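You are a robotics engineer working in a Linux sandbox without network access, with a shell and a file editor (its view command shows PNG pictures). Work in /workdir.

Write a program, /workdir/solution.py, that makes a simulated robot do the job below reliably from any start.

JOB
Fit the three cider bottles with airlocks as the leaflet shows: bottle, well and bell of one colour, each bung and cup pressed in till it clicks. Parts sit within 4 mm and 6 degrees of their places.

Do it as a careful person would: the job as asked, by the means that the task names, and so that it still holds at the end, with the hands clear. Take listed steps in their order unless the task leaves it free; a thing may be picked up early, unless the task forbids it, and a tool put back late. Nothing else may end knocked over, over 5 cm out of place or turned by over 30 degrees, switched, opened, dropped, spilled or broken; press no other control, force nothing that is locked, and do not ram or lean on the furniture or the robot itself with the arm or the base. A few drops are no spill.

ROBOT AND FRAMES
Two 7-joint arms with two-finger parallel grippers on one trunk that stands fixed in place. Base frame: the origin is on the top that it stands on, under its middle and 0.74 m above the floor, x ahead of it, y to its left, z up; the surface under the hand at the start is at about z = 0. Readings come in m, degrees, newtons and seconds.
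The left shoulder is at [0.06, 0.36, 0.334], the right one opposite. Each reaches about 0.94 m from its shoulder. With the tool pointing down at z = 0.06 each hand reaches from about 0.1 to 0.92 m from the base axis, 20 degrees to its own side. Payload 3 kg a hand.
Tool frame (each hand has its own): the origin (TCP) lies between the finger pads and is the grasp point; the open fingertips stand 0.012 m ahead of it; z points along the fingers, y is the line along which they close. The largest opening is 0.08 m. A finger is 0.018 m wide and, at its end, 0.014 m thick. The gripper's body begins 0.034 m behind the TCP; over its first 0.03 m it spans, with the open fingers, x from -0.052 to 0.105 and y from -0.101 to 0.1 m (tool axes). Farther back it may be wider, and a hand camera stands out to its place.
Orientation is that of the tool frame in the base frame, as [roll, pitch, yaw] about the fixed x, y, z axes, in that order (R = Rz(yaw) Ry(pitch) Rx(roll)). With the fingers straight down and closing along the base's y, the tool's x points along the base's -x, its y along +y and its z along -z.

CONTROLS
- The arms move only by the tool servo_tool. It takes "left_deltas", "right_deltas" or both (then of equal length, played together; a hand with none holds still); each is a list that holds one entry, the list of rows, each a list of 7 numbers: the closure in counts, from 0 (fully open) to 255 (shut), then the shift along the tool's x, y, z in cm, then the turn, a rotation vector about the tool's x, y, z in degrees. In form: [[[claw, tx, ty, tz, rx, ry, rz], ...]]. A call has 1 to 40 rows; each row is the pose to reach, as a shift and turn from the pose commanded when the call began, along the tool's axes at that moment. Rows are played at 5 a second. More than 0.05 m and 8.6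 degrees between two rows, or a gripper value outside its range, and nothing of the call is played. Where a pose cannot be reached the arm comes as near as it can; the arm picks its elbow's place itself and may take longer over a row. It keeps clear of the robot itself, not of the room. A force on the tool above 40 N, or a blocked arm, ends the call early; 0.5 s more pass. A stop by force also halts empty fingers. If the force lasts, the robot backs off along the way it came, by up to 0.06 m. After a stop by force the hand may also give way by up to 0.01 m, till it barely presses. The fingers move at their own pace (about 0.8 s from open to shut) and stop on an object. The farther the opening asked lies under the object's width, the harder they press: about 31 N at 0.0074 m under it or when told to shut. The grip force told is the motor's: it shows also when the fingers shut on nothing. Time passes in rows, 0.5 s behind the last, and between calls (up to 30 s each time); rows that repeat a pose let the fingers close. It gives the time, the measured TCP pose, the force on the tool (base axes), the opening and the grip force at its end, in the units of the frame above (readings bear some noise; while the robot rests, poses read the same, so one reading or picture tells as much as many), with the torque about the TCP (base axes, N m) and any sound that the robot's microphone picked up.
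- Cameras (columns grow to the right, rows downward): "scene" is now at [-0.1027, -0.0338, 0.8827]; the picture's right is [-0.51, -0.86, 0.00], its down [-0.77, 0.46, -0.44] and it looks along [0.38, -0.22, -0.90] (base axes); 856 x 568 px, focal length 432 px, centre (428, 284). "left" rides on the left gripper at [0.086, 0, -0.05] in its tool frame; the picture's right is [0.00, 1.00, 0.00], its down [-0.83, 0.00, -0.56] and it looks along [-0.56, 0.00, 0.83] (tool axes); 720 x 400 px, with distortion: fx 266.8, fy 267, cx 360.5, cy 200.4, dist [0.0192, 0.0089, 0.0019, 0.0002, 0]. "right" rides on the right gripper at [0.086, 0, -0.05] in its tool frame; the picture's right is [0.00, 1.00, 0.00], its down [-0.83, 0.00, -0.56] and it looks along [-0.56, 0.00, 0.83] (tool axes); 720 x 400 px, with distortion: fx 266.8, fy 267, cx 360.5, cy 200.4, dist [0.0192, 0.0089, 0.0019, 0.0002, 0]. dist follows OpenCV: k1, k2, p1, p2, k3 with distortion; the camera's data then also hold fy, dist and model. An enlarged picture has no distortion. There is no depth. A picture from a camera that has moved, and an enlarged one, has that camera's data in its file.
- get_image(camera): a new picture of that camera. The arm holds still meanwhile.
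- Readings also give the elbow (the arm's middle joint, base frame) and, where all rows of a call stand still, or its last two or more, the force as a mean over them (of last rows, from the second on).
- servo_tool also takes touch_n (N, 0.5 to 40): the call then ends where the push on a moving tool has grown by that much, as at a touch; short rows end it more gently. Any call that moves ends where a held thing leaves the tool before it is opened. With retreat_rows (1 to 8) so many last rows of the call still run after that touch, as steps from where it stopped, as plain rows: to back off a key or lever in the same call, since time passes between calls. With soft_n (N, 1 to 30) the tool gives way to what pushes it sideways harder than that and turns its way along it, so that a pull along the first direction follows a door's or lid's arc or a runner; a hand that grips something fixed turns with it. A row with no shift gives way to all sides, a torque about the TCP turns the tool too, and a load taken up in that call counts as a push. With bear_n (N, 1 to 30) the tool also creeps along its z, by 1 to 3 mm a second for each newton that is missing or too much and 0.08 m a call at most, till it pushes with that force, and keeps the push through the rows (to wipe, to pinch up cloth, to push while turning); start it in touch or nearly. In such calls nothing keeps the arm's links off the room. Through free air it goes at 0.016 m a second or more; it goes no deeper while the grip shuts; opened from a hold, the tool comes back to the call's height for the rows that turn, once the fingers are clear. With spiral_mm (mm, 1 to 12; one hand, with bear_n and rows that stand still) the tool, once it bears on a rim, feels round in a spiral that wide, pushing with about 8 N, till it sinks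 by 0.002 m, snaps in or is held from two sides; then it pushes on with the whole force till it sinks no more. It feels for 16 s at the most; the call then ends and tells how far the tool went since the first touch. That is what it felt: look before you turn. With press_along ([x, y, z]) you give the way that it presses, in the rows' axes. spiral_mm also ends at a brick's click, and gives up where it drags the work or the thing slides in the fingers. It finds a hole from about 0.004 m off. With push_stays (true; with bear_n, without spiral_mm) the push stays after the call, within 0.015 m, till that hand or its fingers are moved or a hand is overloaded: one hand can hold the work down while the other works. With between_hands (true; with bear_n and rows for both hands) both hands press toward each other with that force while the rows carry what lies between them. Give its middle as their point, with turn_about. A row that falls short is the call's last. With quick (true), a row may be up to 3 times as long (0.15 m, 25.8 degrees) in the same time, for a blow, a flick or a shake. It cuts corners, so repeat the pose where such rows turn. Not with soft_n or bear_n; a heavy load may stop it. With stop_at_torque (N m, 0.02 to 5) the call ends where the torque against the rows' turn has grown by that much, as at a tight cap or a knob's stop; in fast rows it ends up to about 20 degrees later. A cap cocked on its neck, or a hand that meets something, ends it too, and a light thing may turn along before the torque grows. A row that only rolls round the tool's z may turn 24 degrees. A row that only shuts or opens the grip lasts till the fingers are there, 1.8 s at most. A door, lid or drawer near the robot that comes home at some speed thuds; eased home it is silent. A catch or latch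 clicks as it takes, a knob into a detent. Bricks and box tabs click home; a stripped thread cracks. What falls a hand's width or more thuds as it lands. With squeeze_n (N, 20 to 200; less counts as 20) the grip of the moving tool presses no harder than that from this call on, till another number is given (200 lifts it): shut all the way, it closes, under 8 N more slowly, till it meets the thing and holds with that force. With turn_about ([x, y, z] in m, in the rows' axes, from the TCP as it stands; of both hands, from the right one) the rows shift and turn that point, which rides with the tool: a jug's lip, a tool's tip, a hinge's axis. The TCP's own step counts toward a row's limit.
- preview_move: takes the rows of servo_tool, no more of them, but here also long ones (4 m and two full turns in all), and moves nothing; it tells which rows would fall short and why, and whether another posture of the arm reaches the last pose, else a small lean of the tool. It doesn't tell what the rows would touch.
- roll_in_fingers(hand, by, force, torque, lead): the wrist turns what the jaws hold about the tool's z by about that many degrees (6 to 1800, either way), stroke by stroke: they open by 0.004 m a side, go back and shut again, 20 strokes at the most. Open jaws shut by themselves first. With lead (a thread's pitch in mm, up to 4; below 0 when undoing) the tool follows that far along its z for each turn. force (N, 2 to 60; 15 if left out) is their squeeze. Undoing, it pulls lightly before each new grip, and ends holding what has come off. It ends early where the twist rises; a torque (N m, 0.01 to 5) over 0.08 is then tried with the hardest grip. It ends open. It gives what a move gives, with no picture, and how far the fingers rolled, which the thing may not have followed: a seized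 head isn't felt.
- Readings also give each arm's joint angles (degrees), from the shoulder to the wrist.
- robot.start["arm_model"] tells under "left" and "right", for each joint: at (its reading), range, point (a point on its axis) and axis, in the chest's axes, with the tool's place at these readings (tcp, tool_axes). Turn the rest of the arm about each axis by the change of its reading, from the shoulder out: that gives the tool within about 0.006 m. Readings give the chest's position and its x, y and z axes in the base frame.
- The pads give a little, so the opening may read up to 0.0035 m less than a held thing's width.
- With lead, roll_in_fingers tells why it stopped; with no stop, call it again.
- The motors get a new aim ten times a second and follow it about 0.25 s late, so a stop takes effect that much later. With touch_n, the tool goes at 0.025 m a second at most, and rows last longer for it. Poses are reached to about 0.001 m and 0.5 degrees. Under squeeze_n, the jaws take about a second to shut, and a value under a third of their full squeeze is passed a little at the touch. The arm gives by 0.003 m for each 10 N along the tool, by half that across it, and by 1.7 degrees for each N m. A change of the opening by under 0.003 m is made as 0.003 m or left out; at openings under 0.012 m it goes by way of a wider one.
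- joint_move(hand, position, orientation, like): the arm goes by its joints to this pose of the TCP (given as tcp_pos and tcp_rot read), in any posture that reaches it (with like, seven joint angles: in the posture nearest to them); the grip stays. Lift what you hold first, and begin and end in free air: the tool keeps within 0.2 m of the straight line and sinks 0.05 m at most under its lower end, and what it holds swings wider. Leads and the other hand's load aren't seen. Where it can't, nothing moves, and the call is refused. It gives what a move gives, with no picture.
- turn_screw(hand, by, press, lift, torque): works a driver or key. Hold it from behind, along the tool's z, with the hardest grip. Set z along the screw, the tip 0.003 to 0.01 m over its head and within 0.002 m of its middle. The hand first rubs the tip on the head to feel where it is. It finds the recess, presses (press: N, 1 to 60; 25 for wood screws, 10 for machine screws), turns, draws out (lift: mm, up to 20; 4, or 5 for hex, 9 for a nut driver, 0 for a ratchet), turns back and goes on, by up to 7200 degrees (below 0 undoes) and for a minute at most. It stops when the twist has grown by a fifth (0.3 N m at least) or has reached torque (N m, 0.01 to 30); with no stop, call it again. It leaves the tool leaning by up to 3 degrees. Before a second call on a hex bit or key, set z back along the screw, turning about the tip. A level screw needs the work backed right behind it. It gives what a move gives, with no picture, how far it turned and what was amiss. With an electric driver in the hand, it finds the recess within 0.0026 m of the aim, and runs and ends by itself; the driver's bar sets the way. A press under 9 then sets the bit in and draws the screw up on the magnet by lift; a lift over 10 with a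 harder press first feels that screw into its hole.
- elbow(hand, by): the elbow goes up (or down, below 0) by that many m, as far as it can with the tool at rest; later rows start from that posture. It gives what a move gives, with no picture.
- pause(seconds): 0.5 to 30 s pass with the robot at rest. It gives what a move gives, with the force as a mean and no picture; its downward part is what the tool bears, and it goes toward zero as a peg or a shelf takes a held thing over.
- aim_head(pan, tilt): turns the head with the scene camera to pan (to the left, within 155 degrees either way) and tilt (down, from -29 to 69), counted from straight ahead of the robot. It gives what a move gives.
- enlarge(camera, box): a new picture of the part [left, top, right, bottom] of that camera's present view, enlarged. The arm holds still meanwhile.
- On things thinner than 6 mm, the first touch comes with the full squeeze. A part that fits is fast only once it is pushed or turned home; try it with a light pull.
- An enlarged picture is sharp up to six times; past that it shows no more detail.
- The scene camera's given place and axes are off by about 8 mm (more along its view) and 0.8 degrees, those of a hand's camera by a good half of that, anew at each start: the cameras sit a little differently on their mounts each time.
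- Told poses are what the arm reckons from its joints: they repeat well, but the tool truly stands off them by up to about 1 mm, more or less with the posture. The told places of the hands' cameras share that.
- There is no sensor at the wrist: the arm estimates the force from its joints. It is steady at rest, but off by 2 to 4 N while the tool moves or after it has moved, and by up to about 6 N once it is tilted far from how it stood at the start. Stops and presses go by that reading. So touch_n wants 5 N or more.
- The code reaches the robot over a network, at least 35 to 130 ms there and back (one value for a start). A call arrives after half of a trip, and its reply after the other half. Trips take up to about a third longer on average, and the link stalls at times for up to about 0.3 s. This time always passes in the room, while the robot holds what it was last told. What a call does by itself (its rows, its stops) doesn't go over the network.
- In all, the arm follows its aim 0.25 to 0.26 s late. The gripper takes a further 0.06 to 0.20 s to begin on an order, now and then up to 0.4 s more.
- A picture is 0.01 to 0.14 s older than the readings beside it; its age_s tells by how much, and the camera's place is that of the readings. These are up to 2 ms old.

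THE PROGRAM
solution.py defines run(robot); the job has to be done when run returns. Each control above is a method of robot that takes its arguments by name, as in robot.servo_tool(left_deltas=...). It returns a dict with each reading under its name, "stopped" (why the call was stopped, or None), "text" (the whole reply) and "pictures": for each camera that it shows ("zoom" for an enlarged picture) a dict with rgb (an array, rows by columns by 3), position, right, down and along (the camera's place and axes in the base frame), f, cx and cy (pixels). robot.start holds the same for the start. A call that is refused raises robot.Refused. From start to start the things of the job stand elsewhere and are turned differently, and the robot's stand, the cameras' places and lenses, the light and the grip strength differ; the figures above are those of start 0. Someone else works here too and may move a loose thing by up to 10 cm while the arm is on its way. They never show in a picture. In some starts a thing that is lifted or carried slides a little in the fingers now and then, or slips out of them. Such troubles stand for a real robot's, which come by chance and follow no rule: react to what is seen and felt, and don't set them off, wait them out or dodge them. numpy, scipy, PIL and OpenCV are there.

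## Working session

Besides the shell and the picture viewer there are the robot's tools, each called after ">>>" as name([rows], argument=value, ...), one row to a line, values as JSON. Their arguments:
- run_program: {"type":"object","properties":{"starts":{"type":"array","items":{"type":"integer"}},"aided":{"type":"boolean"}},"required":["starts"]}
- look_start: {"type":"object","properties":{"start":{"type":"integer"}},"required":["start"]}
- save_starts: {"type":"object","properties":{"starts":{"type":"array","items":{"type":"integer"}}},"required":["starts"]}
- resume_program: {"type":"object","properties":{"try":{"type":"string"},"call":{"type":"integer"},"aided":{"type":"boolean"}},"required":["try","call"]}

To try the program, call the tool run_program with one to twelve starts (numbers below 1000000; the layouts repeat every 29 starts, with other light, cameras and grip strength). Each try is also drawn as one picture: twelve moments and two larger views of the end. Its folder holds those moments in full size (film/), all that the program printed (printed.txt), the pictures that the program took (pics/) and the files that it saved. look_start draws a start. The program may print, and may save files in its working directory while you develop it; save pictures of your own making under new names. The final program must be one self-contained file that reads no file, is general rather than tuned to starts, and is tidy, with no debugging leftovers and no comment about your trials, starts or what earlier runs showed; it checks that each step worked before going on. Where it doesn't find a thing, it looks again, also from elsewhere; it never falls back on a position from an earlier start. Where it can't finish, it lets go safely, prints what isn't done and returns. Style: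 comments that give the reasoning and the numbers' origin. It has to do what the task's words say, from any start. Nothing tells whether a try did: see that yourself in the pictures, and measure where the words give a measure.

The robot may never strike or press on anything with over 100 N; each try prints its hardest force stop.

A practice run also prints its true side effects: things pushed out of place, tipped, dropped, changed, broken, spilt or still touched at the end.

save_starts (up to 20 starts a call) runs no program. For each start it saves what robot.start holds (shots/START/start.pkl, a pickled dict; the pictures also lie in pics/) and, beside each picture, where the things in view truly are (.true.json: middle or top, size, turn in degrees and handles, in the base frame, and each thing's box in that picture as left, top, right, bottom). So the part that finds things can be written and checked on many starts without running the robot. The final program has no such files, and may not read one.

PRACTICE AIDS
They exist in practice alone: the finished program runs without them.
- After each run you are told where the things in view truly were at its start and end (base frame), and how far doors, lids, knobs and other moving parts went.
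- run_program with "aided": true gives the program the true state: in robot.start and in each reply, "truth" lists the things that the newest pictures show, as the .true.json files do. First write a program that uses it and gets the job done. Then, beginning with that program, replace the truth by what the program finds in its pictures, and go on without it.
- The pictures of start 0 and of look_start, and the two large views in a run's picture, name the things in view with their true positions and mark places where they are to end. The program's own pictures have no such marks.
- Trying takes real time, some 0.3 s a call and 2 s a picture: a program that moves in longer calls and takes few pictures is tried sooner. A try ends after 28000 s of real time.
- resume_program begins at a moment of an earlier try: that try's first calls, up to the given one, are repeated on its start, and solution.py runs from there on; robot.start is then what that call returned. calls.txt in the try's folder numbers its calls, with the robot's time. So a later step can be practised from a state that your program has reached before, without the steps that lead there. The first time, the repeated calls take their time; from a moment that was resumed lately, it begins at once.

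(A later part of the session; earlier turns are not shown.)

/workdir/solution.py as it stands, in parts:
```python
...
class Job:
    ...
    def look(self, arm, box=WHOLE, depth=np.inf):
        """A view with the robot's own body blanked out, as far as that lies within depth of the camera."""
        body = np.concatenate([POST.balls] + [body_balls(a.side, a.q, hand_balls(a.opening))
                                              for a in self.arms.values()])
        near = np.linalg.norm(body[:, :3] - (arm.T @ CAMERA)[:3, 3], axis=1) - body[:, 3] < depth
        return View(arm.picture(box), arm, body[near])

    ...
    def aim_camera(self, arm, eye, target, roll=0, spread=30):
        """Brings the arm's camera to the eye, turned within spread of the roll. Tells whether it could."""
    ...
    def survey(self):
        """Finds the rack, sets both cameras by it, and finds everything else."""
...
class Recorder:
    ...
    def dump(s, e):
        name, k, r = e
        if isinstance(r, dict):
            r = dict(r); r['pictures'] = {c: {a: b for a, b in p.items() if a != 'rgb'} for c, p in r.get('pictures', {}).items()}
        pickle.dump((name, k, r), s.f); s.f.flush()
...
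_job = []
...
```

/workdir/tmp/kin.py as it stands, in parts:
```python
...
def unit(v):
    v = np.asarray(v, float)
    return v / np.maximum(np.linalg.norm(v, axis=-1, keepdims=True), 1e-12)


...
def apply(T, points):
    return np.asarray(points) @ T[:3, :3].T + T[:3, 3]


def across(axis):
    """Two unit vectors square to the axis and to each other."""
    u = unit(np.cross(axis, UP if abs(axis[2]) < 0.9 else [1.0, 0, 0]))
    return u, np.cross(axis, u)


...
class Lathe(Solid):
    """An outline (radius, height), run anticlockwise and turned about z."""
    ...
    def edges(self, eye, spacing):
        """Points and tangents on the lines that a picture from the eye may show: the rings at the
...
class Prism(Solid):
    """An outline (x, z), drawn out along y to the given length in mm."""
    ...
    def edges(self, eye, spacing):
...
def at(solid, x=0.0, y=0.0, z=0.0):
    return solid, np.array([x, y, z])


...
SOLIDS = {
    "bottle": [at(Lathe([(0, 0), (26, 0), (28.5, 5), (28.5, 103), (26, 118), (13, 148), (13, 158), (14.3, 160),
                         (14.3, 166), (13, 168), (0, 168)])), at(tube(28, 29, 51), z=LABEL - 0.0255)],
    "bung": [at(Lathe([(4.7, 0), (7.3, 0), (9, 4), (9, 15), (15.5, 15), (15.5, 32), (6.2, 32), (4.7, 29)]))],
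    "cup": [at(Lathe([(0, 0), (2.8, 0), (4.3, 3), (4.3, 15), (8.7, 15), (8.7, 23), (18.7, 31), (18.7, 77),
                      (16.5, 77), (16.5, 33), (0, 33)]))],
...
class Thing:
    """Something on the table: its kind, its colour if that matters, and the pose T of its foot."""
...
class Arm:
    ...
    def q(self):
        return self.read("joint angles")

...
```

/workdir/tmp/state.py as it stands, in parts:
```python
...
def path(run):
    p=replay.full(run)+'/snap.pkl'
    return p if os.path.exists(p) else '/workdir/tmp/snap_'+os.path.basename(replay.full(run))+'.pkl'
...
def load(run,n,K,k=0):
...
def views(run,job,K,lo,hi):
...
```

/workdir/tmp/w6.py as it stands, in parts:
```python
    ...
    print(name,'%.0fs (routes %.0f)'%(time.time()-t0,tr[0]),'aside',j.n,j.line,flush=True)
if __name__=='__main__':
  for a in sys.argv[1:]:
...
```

```bash
cd /workdir/tmp; export OMP_NUM_THREADS=1 OPENBLAS_NUM_THREADS=1; cat u2.py | head -30; cat > d11.py <<'E'
from d1 import *
import state,rec,cv2
run='030_start318'
j0=state.load(run,602,K); V=state.views(run,j0,K,586,640)
ims=[]
for v in V:
    im=cv2.imread(v.file)
    print(v.n,v.eye,v.wide,im.shape)
    if v.wide and len(ims)<6:
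        ims.append(im)
for v in V:
    if v.n in (588,591): ims.append(cv2.resize(cv2.imread(v.file),(ims[0].shape[1],ims[0].shape[0])))
ims=ims[:6]
h,w=ims[0].shape[:2]; ims=[cv2.resize(i,(w,h)) for i in ims]
while len(ims)%2: ims.append(ims[0]*0)
M=np.vstack([np.hstack(ims[i:i+2]) for i in range(0,len(ims),2)]); cv2.imwrite('m.jpg',cv2.resize(M,None,fx=1500/M.shape[1],fy=1500/M.shape[1]))
E
python d11.py; grep -n "def \|^class " ../src/e_vision.py
```

```text
import sys; sys.path.insert(0,'/workdir/tmp')
import kin as K, state, numpy as np, mont, cv2
run,lo,hi=sys.argv[1],int(sys.argv[2]),int(sys.argv[3])
j=state.load(run,lo,K) if len(sys.argv)<5 else None
import rec,replay,glob,os
L=rec.load(replay.full(run),rgb=False)
files=sorted(glob.glob(replay.full(run)+'/pics/*.png'),key=lambda f:int(os.path.basename(f).split('_')[0]))[3:]
out=[]
for n,(name,k,r) in enumerate(L[1:],1):
    if isinstance(r,dict):
        fn=[files.pop(0) for c in r['pictures']]
        if name=='enlarge' and lo<=n<=hi: out.append((n,fn[0]))
print([n for n,_ in out]); out=out[:12]
mont.mont([cv2.imread(f) for _,f in out],3 if len(out)>4 else 2,*((480,267) if len(out)>4 else (640,356)),labels=[n for n,_ in out])
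snapshot 602 no way is found to take a bell
588 [ 0.139 -0.085  0.224] False (399, 720, 3)
591 [ 0.116 -0.073  0.176] False (399, 720, 3)
596 [ 0.121 -0.003  0.423] True (399, 720, 3)
597 [ 0.121 -0.003  0.423] False (399, 720, 3)
601 [ 0.21  -0.117  0.463] True (399, 720, 3)
602 [ 0.21  -0.117  0.463] False (399, 720, 3)
607 [0.049 0.062 0.423] True (399, 720, 3)
608 [0.049 0.062 0.423] False (399, 720, 3)
611 [0.194 0.056 0.463] True (399, 720, 3)
612 [0.194 0.056 0.463] False (399, 720, 3)
615 [ 0.047 -0.013  0.424] True (399, 720, 3)
616 [ 0.047 -0.013  0.424] False (399, 720, 3)
619 [0.145 0.095 0.463] True (399, 720, 3)
620 [0.145 0.095 0.463] False (399, 720, 3)
623 [ 0.103 -0.06   0.422] True (399, 720, 3)
624 [ 0.103 -0.06   0.422] False (399, 720, 3)
627 [0.084 0.083 0.464] True (399, 720, 3)
628 [0.084 0.083 0.464] False (399, 720, 3)
632 [ 0.176 -0.048  0.422] True (399, 720, 3)
633 [ 0.176 -0.048  0.422] False (399, 720, 3)
636 [0.054 0.029 0.464] True (399, 720, 3)
637 [0.054 0.029 0.464] False (399, 720, 3)
640 [0.214 0.015 0.422] True (399, 720, 3)
7:def ramp(value, low, high):
11:def lightness(value):
16:def sample(image, uv):
22:class View:
25:    def __init__(self, picture, arm, body):
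43:    def T(self):
47:    def eye(self):
50:    def project(self, points, T=None):
54:    def pixel(self, point):
58:    def shows(self, points):
61:    def likeness(self, name, points, hiders=()):
80:def grid(centre, half, cell):
86:def mean_seen(values):
92:def peaks(score, apart, count, least):
102:def grey_of(view):
111:def find_wells(view, centre, half):
137:class Contour:
140:    def __init__(self, thing, view, others=()):
148:    def match(self, T, sigma):
176:def nudged(T, change, about):
182:def fit(thing, views, sigmas, leeway, others=(), axes=np.eye(3)):
215:def find_tcp(views):
230:def calibrate(rack, views):
251:    def unpack(x):
256:    def errors(x):
```

View /workdir/tmp/m.jpg

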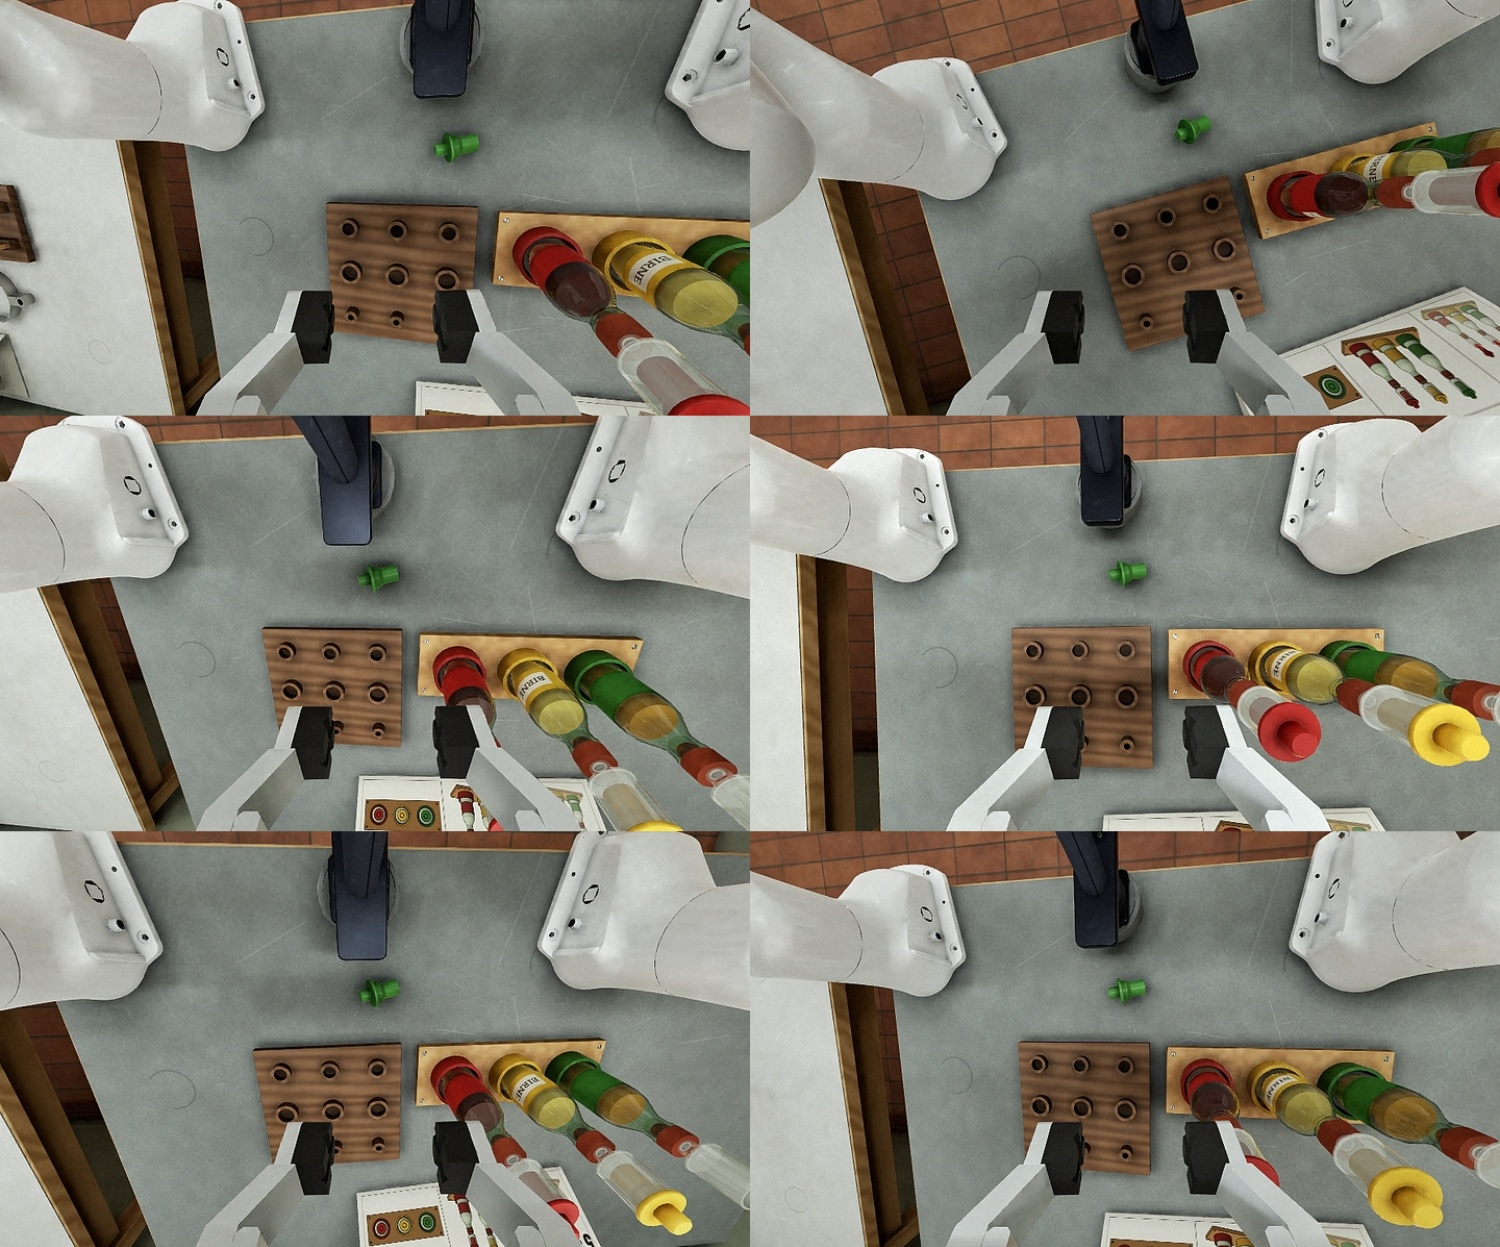

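```bash
cd /workdir; cat build.sh; cat src/dev_main.py; cat src/p11.py; cat src/f_robot.py; sed -n 20,80p src/e_vision.py
```

```text
#!/bin/sh
cd /workdir
cat src/a_head.py src/b_kin.py src/c_things.py src/d_plan.py src/d_grasp.py src/e_vision.py src/e_search.py src/f_robot.py src/g_job.py > tmp/kin.py
cat tmp/kin.py src/dev_rec.py src/dev_snap.py > solution.py
for m in "$@"; do cat src/$m.py >> solution.py; done


def _truth(rec, part):
    ts = [t for t in (getattr(rec, 'seen', None) or []) if part.kind in t['name'] and (not part.colour or part.colour in t['name'])]
    if not ts:
        return ''
    t = min(ts, key=lambda t: np.linalg.norm(np.array(t.get('middle', t.get('centre'))) - part.centre))
    c = np.array(t.get('middle', t.get('centre')))
    return f"err {np.round((part.centre - c) * 1000, 1)} tilt {angle_between(part.axis, UP):.1f}/{t.get('tilt')}"


_job = []
def _snap(tag):
    if len(_job) == 1: _job.append(open('snap.pkl', 'wb'))
    if _job: snapshot(_job[0], _job[0].robot.n, tag, _job[1])


def _wrap(name, after, snap=False):
    f = getattr(Job, name)
    def g(self, *a, **k):
        if snap: _snap(name)
        r = f(self, *a, **k)
        dev(f'[{self.robot.n}] t={self.arms["left"].readings["t"]:.0f}', name, after(self, r, *a))
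        return r
    setattr(Job, name, g)


def _sup(s, arm, v): return fit(arm.carried, [v], (0.0005,), (1e-5,) * 6)[1]
def _slant(T): return round(math.degrees(math.atan2(T[0, 2], -T[2, 2])))
def _height(T): return round(1000 * apply(np.linalg.inv(T), PAD * UP)[2], 1)
_wrap('survey', lambda s, r: [(str(p), np.round(p.centre, 3).tolist(), round(angle_between(p.axis, UP))) for p in s.table.loose])
_wrap('hunt', lambda s, r, *a: f'missing {s.table.missing()} cpu {time.process_time():.0f}', True)
_wrap('relocate', lambda s, r, p, v, *a: f'{r} {_truth(s.robot, r)} sup {fit(r, v, (0.0007,), (1e-5,) * 6)[1]:.2f}', True)
_wrap('held', lambda s, r, arm, v: f'{"SLIP " * (arm.hold.T is arm.load.T)}sup {_sup(s, arm, v):.2f} slant {_slant(arm.load.T)} h {_height(arm.load.T)} y {arm.load.T[1, 3] * 1000:.1f}/{arm.load.T[1, 2]:.2f} w {arm.opening:.4f} g {arm.read("grip_force")} {_truth(s.robot, arm.carried)}', True)
_wrap('proud', lambda s, r, kind, colour, v, *a: f'{kind} {colour} {None if r is None else round(r * 1000, 1)} sup {s.table.measure(kind, colour, v)[1]:.2f} col {colour_match(s.table.seated[kind, colour], v, []) if v else 0:.2f} {_truth(s.robot, s.table.seated[kind, colour])}', True)
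_wrap('enter', lambda s, r, arm, T: f'{r} short {np.round((arm.T[:3, 3] - T[:3, 3]) * 1000, 1)} F {arm.force}')
_wrap('press_home', lambda s, r, *a: r)
_wrap('line_up', lambda s, r, arm, c: (lambda b: b and f'base {_truth(s.robot, b)}')(s.table.seat(arm.load.kind, c)[1]))
_press = Arm.press
def _pr(self, force, floor):
    n = self.robot.n; _press(self, force, floor)
    dev(f'[{self.robot.n}] press {force} steps {self.robot.n - n} above floor {(self.T[2, 3] - floor) * 1000:.1f} F {self.force}')
Arm.press = _pr
_transfer = Job.transfer
def _tr(self, move, colour=None):
    _snap('move')
    dev(f'[{self.robot.n}] MOVE {move.part} {move.goal.pushed and f'PUSHES {move.goal.pushed} by {np.round(move.goal.sweep, 3)} ' or ''}at {np.round(move.part.centre, 3)} tilt {angle_between(move.part.axis, UP):.0f} -> {colour or np.round(move.place.T[:3, 3], 3)} {move.side} cost {move.cost:.1f} slant {_slant(move.pick.hold.T)} h {_height(move.pick.hold.T)} cpu {time.process_time():.0f}')
    return _transfer(self, move, colour)
Job.transfer = _tr


_init = Trouble.__init__
def _ti(self, text, near=None):
    _init(self, text, near)
    if _dev: dev('TROUBLE', text, near); _snap(text)
Trouble.__init__ = _ti


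def run(robot):
    _job[:] = [Job(Recorder(robot))]
    _job[0].run()


def run(robot):
    arm = Arm(robot, 'left', dict(robot.start)); arm.claw = 100
    R = turn(UP, -20) @ turn([0, 1, 0], 180)
    def to(x, y, z, R=R): arm.glide(pose(R, [x, y, z]), 0.015)
    def say(n): print(n, np.round(arm.T[:3, 3] * 1000, 1), arm.opening, arm.read('grip_force'), arm.force)
    to(*arm.T[:2, 3], 0.09, arm.T[:3, :3]); b = [0.2565, -0.245]; to(*b, 0.09)
    for w in (0.0298, 0.029, 0.028, 0.027, 0.025):
        arm.grip(0.044); to(*b, 0.064); arm.rise(-0.008, 0.002, touch_n=6); say('touch')
        arm.rise(0.0003); arm.grip(w); say(f'grip {w}'); arm.rise(0.03, 0.01); say('up')
        reply = robot.get_image(camera='left'); print([t['centre'] for t in reply['truth'] if 'bung' in t['name']][:2])
        arm.rise(-0.0295, 0.01)
# ---------------------------------------------------------------- one arm
class Trouble(Exception):
    """A step did not go as planned; near is where a part that it lost was last."""

    def __init__(self, text, near=None):
        super().__init__(text)
        self.near = near


class Refusal(Trouble):
    """The robot has refused a call, and nothing has moved."""


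# The hand camera in tool axes (right, down, along; place), its picture's size and focal length.
CAMERA = pose(np.array([[0, 1, 0], unit([-0.83, 0, -0.56]), unit([-0.56, 0, 0.83])]).T, [0.086, 0, -0.05])
WIDTH, HEIGHT, FOCAL = 720, 400, 267
TOUCH = 8  # N: clear of the 2 to 6 N by which the arm's estimate is off


def euler(R):
    """Roll, pitch and yaw in degrees, in a form that holds with the pitch at 90 degrees too."""
    yaw = math.atan2(R[1, 0], R[0, 0])
    R = turn(UP, -math.degrees(yaw)) @ R
    return [math.degrees(a) for a in (math.atan2(-R[1, 2], R[1, 1]), math.atan2(-R[2, 0], R[0, 0]), yaw)]


class Arm:
    def __init__(self, robot, side, readings):
        self.robot, self.side, self.readings = robot, side, readings
        self.claw = 0
        self.hold = None  # how the fingers took their part
        self.load = None  # that part, with its pose in tool axes as last measured
        self.clicks = 0  # heard so far
        self.mount = np.eye(4)  # how the camera truly stands off its told pose
        self.grey = np.ones(3, np.float32)  # the tint that grey has in its pictures

    def read(self, name):
        return np.array(self.readings[f"{self.side}_{name}"], float)

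    @property
    def T(self):
        return pose(Rotation.from_euler("xyz", self.read("tcp_rot"), degrees=True).as_matrix(), self.read("tcp_pos"))

    @property
    def q(self):
        return self.read("joint angles")

    @property
    def opening(self):
        return float(self.read("gripper_width"))

    @property
    def force(self):
        return self.read("contact_force")

    @property
    def carried(self):
        """The held part, with its pose in the base frame."""
        return self.load.moved(self.T @ self.load.T)

    @property
    def hand(self):
        return hand_balls(self.opening, self.load)

    @property
    def gripping(self):
        """Whether the fingers press, and not on each other: nothing here is thinner than a cup's stem, 8 mm."""
        return self.opening > 0.004 and self.read("grip_force") > 1.0

    def ask(self, control, **arguments):
        try:
            return getattr(self.robot, control)(**arguments)
        except self.robot.Refused as refusal:
            raise Refusal(f"{control} is refused for the {self.side} arm: {refusal}") from None

    def call(self, control, **arguments):
        """A call that moves the arm. It keeps the readings, and notices clicks and the loss of a held part."""
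        reply = self.ask(control, **arguments)
        self.readings.update(reply)
        self.clicks += bool(re.search("^heard.*(snap|click)", reply["text"], re.MULTILINE))
        if self.load and not self.gripping:
            part, self.load = self.carried, None
            raise Trouble(f"the {part} has slipped from the fingers", part.centre)
        return reply

    def rows(self, T, step):
        """servo_tool's rows for a straight line to the pose T; 7 degrees a row is within its limit."""
        D = np.linalg.inv(self.T) @ T
        shift, twist = D[:3, 3], Rotation.from_matrix(D[:3, :3]).as_rotvec(degrees=True)
        count = min(40, 1 + int(max(np.linalg.norm(shift) / step, np.linalg.norm(twist) / 7)))
        rows = [[self.claw] + (np.r_[shift * 100, twist] * (i + 1) / count).tolist() for i in range(count)]
        return {f"{self.side}_deltas": [rows]}

    def glide(self, T, step=0.025, **options):
        return self.call("servo_tool", **self.rows(T, step), **options)

    def rise(self, height, step=0.015, **options):
        return self.glide(shifted(self.T, height * UP), step, **options)

    def press(self, force, floor):
        """Pushes straight down, step by step, till a click is heard, the push has grown to that force or the
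        TCP is at the height floor; then takes the push off. The arm gives by 0.15 mm a newton or more, so a
        step of that size cannot overshoot."""
        top, rest, clicks, sent = self.T[2, 3], self.force[2], self.clicks, 0.0
        while self.clicks == clicks and self.force[2] - rest < force and self.T[2, 3] > floor and sent < 0.03:
            step = np.clip((force + 1 - self.force[2] + rest) * 0.00015, 0.001, 0.003)
            sent += step
            if self.rise(-step)["stopped"]:
                return
        self.rise(sent - (top - self.T[2, 3]))

    def creep(self, T, touch=TOUCH + 4):
        """A straight move among things: it must be in reach, and must not meet anything. Rows of 3 mm keep
        the push small in the quarter second that a stop takes."""
        if "every row is in reach" not in self.ask("preview_move", **self.rows(T, 0.02))["text"]:
            raise Trouble(f"the {self.side} arm cannot move straight on")
        reply = self.glide(T, 0.003, touch_n=touch)
        if np.linalg.norm(self.T[:3, 3] - T[:3, 3]) > 0.003:
            raise Trouble(f"the {self.side} hand was held up: {reply['stopped']}")
        return reply

    def stay(self, **options):
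        return self.call("servo_tool", **{f"{self.side}_deltas": [[[self.claw] + [0] * 6] * 2]}, **options)

    def grip(self, opening):
        self.claw = int(round(255 * (1 - min(opening, FULL_OPEN) / FULL_OPEN)))
        return self.call("servo_tool", **{f"{self.side}_deltas": [[[self.claw] + [0] * 6]]})

    def close_on(self, hold):
        """Closes the fingers for that hold, and tells whether they have met what they should."""
        if hold.pinch:
            # The fingertips feel their way down to the well's rim and keep a hair above it. They close only
            # 2.5 mm on the rubber, which gives about 4 N: a harder grip squeezes it out.
            self.rise(-0.0045, 0.001, touch_n=6)
            self.rise(0.0003)
            self.grip(hold.width - 0.0025)
        else:
            self.grip(0)
        # Rubber gives by a quarter, and a part that is taken by a corner may turn to a narrower width.
        return self.gripping and 0.35 * hold.width < self.opening < hold.width + 0.004

    def swing(self, goal):
        """Moves the joints in a straight line to the goal. joint_move keeps to the posture asked only
        over short ways, hence the steps of at most 18 degrees and 0.12 m."""
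        start, done, stride = self.q, 0.0, 1.0
        way = frames(self.side, np.linspace(start, goal, 12))[:, 6, :3, 3]
        length = max(travel(start, goal) / 18, np.linalg.norm(np.diff(way, axis=0), axis=1).sum() / 0.12, 0.01)
        while done < 1:
            ahead = done + (1 - done) / math.ceil((1 - done) * length / stride)
            q = start + ahead * (goal - start)
            T = frames(self.side, q)[6]
            try:
                reply = self.call("joint_move", hand=self.side, position=T[:3, 3].tolist(),
                                  orientation=euler(T[:3, :3]), like=q.tolist())
            except Refusal:
                if stride > 0.3:
                    stride /= 2
                    continue
                # Over so short a way, a straight line of the tool is much the same.
                reply = self.creep(T)
            elbows = frames(self.side, [q, self.q])[:, 3, :3, 3]
            if reply["stopped"] or np.linalg.norm(elbows[0] - elbows[1]) > 0.08:
                raise Trouble(f"the {self.side} arm did not arrive as planned")
            done = ahead + 1e-9

    def picture(self, box):
        """The part of the hand camera's view in the box; enlarged pictures are free of distortion."""
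        return self.ask("enlarge", camera=self.side, box=[float(v) for v in box])["pictures"]["zoom"]

    def box_round(self, point, radius):
        """The box, of the picture's own shape, that holds a sphere."""
        x, y, z = apply(np.linalg.inv(self.T @ CAMERA), point)
        z = max(z, 0.03)
        half = np.clip(FOCAL * radius * math.hypot(y, z) / z ** 2, HEIGHT / 12, HEIGHT / 2)
        half = np.array([half * WIDTH / HEIGHT, half])
        middle = np.clip([WIDTH / 2 + FOCAL * x / z, HEIGHT / 2 + FOCAL * y / z], half, [WIDTH, HEIGHT] - half)
        return np.r_[middle - half, middle + half]


def looking(eye, target, rolls):
    """Tool poses that show the target from the eye, in the middle of the part of the picture that the
    fingers leave free (10 degrees above its centre). At roll 0 the picture's down is away from the robot."""
    along = unit(np.subtract(target, eye))
    right = unit(np.cross([1.0, 0, 0], along))
    R = np.stack([right, np.cross(along, right), along], 1)
    return np.array([pose(R @ turn(UP, roll) @ turn([1, 0, 0], -10), eye) for roll in rolls]) @ np.linalg.inv(CAMERA)




class View:
    """A hand camera's picture, with the robot's own body (spheres) blanked out."""

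    def __init__(self, picture, arm, body):
        self.arm, self.tool, self.opening, self.f = arm, arm.T, arm.opening, picture["f"]
        self.wide = self.f < 1.1 * FOCAL
        self.middle = np.array([picture["cx"], picture["cy"]]) - 0.5
        self.told = pose(np.stack([picture[k] for k in ("right", "down", "along")], 1), picture["position"])
        self.rgb = cv2.GaussianBlur(picture["rgb"].astype(np.float32) / 255, (0, 0), 0.7)
        self.blank = np.zeros(self.rgb.shape[:2], np.float32)
        angles = np.linspace(0, 2 * np.pi, 16, endpoint=False)[:, None]
        for *centre, radius in body:
            if apply(np.linalg.inv(self.T), centre)[2] > radius + 0.01:
                u, v = across(unit(centre - self.eye))
                rim = self.project(centre + (radius + 0.0015) * (u * np.cos(angles) + v * np.sin(angles)))
                cv2.fillConvexPoly(self.blank, np.rint(np.clip(rim, -2e4, 2e4)).astype(np.int32), math.nan)
        # Edges are looked for in lightness and in two opposed colours.
        r, g, b = np.moveaxis(np.log(self.rgb + 0.08), -1, 0)
        self.tones = np.stack([lightness(self.rgb.mean(-1)), r - g, (r + g) / 2 - b], -1) + self.blank[..., None]

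    @property
    def T(self):
        return self.told @ self.arm.mount

    @property
    def eye(self):
        return self.T[:3, 3]

    def project(self, points, T=None):
        p = apply(np.linalg.inv(self.T if T is None else T), points)
        return self.middle + self.f * p[..., :2] / np.maximum(p[..., 2:], 1e-4)

    def pixel(self, point):
        """The size of a pixel at that point, in m."""
        return max(apply(np.linalg.inv(self.T), point)[2], 0.01) / self.f

    def shows(self, points):
        return np.isfinite(sample(self.blank, self.project(np.reshape(points, (1, -1, 3)))))[0]

    def likeness(self, name, points, hiders=()):
        """How much the picture has the named colour at the points (rows, columns, 3). It is NaN where they
        are unseen or lie within the outline of one of the hiders."""
        uv, blank = self.project(points), self.blank.copy()
        for thing in hiders:
            corners = apply(thing.T, thing.edges(self.eye, 0.02)[0])
            corners = self.project(corners[(corners - self.eye) @ self.T[:3, 2] > 0.02])
            if len(corners) > 2:
                hull = cv2.convexHull(np.rint(np.clip(corners, -2e4, 2e4)).astype(np.int32))
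                cv2.fillConvexPoly(blank, hull, math.nan)
                cv2.polylines(blank, [hull], True, math.nan, 1 + int(min(0.005 / self.pixel(thing.centre), 20)))
        rgb = sample(self.rgb, uv) / self.arm.grey + sample(blank, uv)[..., None]
        if name == "white":
            return lightness(rgb.min(-1))
        hue, saturation, value = np.moveaxis(cv2.cvtColor(np.nan_to_num(rgb), cv2.COLOR_RGB2HSV), -1, 0)
        off = np.abs((hue - HUES[name][0] + 180) % 360 - 180) / HUES[name][1]
        return ramp(off, 1.5, 0.5) * ramp(saturation * value / (value + 0.03), 0.18, 0.36) + 0 * rgb[..., 0]


def grid(centre, half, cell):
```

```bash
cd /workdir; cp solution.py tmp/solution_030.py; cat > src/p12.py <<'E'


def run(robot):
    job = Job(Recorder(robot)); _job[:] = [job]
    job.survey(); out = []
    target = np.array([0.03, 0, 0.09])
    for eye in ([0.08, -0.16, 0.2], [0.08, 0.16, 0.2], [0.2, -0.12, 0.2], [0.22, 0.0, 0.2], [0.05, -0.15, 0.15], [0.05, 0.15, 0.15], [0.2, -0.1, 0.13], [0.12, 0.0, 0.3], [0.1, -0.12, 0.45], [0.1, 0.12, 0.45]):
        for arm in job.arms.values():
            try:
                if job.aim_camera(arm, np.array(eye), target, spread=180):
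                    v = job.look(arm); out.append((v.T, v.f, v.middle)); print(eye, arm.side); break
            except Trouble as t: print(t)
    pickle.dump(out, open('post.pkl', 'wb'))
E
./build.sh dev_main p12
```

```text
(no output)
```

>>> run_program(starts=[318])

```text
start 318: the program ran to its end; ended at 256 s after 196 calls; force stops 0; side effects: none; picture: runs/031_start318/film.png
truly, at the start (base frame, m): green cider bottle middle [0.245, 0.643, 0.084], turned -138.0 degrees; green airlock bell middle [0.141, -0.084, 0.028], turned -100.0 degrees; yellow cider bottle middle [0.342, 0.613, 0.084], turned 33.0 degrees; yellow airlock bell middle [0.361, 0.024, 0.043], turned -113.0 degrees; red cider bottle middle [0.412, 0.464, 0.084], turned 130.0 degrees; red airlock bell middle [0.453, -0.152, 0.028], turned 33.0 degrees; rubber bung middle [0.173, -0.167, 0.016], turned 59.0 degrees; airlock cup middle [0.164, 0.128, 0.019], turned 178.0 degrees; rubber bung middle [0.37, -0.205, 0.016], turned 21.0 degrees; airlock cup middle [0.278, 0.002, 0.034], turned -18.0 degrees; rubber bung middle [0.24, -0.22, 0.016], turned 52.0 degrees; airlock cup middle [0.469, -0.085, 0.019], turned -79.0 degrees; leaflet middle [0.607, 0.199, 0.133], turned -86.0 degrees; airlock board middle [0.325, -0.051, 0.016], turned -89.0 degrees
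truly, at the end (base frame, m): green airlock bell middle [0.141, -0.084, 0.028], turned -100.0 degrees; yellow cider bottle middle [0.342, 0.613, 0.084], turned 33.0 degrees; yellow airlock bell middle [0.361, 0.024, 0.043], turned -113.0 degrees; red cider bottle middle [0.412, 0.464, 0.084], turned 130.0 degrees; red airlock bell middle [0.453, -0.152, 0.028], turned 33.0 degrees; rubber bung middle [0.173, -0.167, 0.016], turned 59.0 degrees; airlock cup middle [0.164, 0.128, 0.019], turned 178.0 degrees; rubber bung middle [0.37, -0.205, 0.016], turned 21.0 degrees; airlock cup middle [0.278, 0.002, 0.034], turned -18.0 degrees; rubber bung middle [0.24, -0.22, 0.016], turned 52.0 degrees; airlock cup middle [0.469, -0.085, 0.019], turned -79.0 degrees; airlock board middle [0.325, -0.051, 0.016], turned -89.0 degrees
[0.08, -0.16, 0.2] left
[0.08, 0.16, 0.2] left
[0.2, -0.12, 0.2] left
[0.22, 0.0, 0.2] left
[0.05, -0.15, 0.15] right
[0.05, 0.15, 0.15] left
[0.2, -0.1, 0.13] left
[0.12, 0.0, 0.3] left
[0.1, -0.12, 0.45] left
[0.1, 0.12, 0.45] left
```

```bash
cd /workdir/tmp; export OMP_NUM_THREADS=1; cat > d12.py <<'E'
import sys,glob,os,pickle,cv2,numpy as np
import kin as K
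from kin import *
P=pickle.load(open('../runs/031_start318/post.pkl','rb'))
files=sorted(glob.glob('../runs/031_start318/pics/*.png'),key=lambda f:int(os.path.basename(f).split('_')[0]))[-len(P):]
def proj(k,p):
    T,f,m=P[k]; q=apply(np.linalg.inv(T),np.array(p,float)); return m+f*q[...,:2]/q[...,2:]
if __name__=='__main__':
    ims=[]
    for k in (0,1,4,5,6,7):
        im=cv2.imread(files[k]); im=(255*(im/255)**.6).astype(np.uint8); c=proj(k,[.03,0,.09]); x0=int(np.clip(c[0]-125,0,470)); y0=int(np.clip(c[1]-125,0,149))
        im=cv2.resize(im[y0:y0+250,x0:x0+250],None,fx=2,fy=2,interpolation=cv2.INTER_CUBIC)
        def pt(p): return tuple(np.rint((proj(k,p)-[x0,y0]+.5)*2).astype(int))
        if len(sys.argv)>1:
            for x in (0,.05,.1):
                cv2.line(im,pt([x,0,0]),pt([x,0,.15]),(0,0,255),1)
            for z in (0,.05,.1,.15):
                cv2.line(im,pt([-.05,0,z]),pt([.1,0,z]),(0,255,0),1)
        cv2.putText(im,f'{k} {x0} {y0}',(5,20),0,.6,(0,255,255),2); ims.append(im)
    cv2.imwrite('m.jpg',np.vstack([np.hstack(ims[:3]),np.hstack(ims[3:])]))
E
python d12.py 1
```

```text
(no output)
```

View /workdir/tmp/m.jpg

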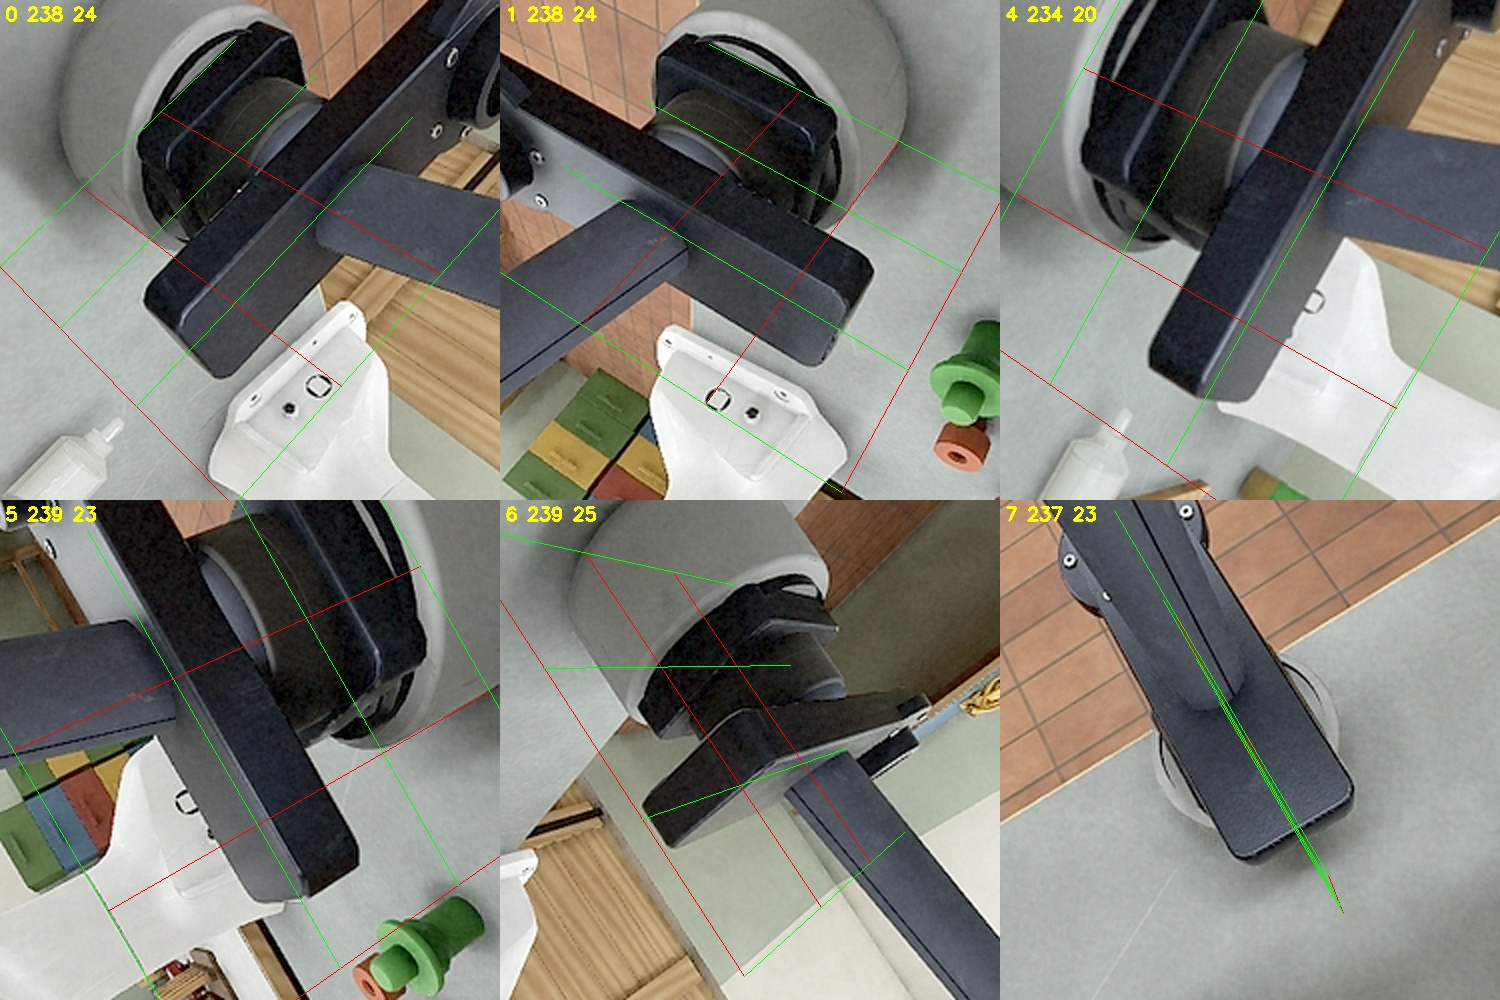

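```bash
cd /workdir/tmp; export OMP_NUM_THREADS=1; cat > d13.py <<'E'
from d12 import *
from scipy.optimize import least_squares
np.set_printoptions(precision=4,suppress=True)
O={0:(238,24),1:(238,24),4:(234,20),5:(239,23),6:(239,25),7:(237,23)}
def tri(obs):
    r=least_squares(lambda p:np.concatenate([proj(k,p)-(np.array(uv)/2-.5+O[k]) for k,uv in obs]),[.05,0,.1]); print(r.x,np.abs(r.fun).max().round(1))
tri([(0,(183,337)),(1,(322,367)),(4,(200,399))])
tri([(0,(220,380)),(1,(342,308)),(5,(303,399))])
tri([(0,(143,302)),(4,(148,368))])
tri([(1,(375,270)),(5,(360,365))])
tri([(0,(318,230)),(1,(188,250)),(4,(325,215)),(5,(175,215))])
E
python d13.py
cat > d14.py <<'E'
from d12 import *
SOLIDS['post']=[at(Lathe([(0,0),(51,0),(51,40),(42,58),(30,90),(0,90)])), at(Prism([(-85,88),(80,88),(80,104),(-85,104)],54))]
post=Thing('post',np.eye(4))
ims=[]
for k in (0,1,4,5,6,7,8,9,2):
    im=cv2.imread(files[k]); im=(255*(im/255)**.6).astype(np.uint8); c=proj(k,[.01,0,.09]); x0=int(np.clip(c[0]-165,0,390)); y0=int(np.clip(c[1]-150,0,69))
    im=cv2.resize(im[y0:y0+330,x0:x0+330],None,fx=1.5,fy=1.5,interpolation=cv2.INTER_CUBIC)
    def pt(p): return tuple(np.rint((proj(k,p)-[x0,y0]+.5)*1.5).astype(int))
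    eye=P[k][0][:3,3]
    for p in post.edges(eye,.002)[0]: cv2.circle(im,pt(p),1,(0,0,255),-1)
    for c in np.linspace((-0.012,0,.1),(-0.15,0,.83),30):
        u,v=across(unit(c-eye))
        if apply(np.linalg.inv(P[k][0]),c)[2]>.03:
          for a in np.linspace(0,6.28,24): cv2.circle(im,pt(c+.018*(u*np.cos(a)+v*np.sin(a))),1,(0,255,0),-1)
    ims.append(im)
cv2.imwrite('m.jpg',np.vstack([np.hstack(ims[i:i+3]) for i in (0,3,6)]))
E
python d14.py
```

```text
[ 0.0736 -0.019   0.106 ] 1.9
[0.0722 0.021  0.1066] 1.6
[ 0.0733 -0.0258  0.091 ] 0.3
[0.0732 0.0234 0.089 ] 0.2
[ 0.0102 -0.0003  0.1045] 1.4
```

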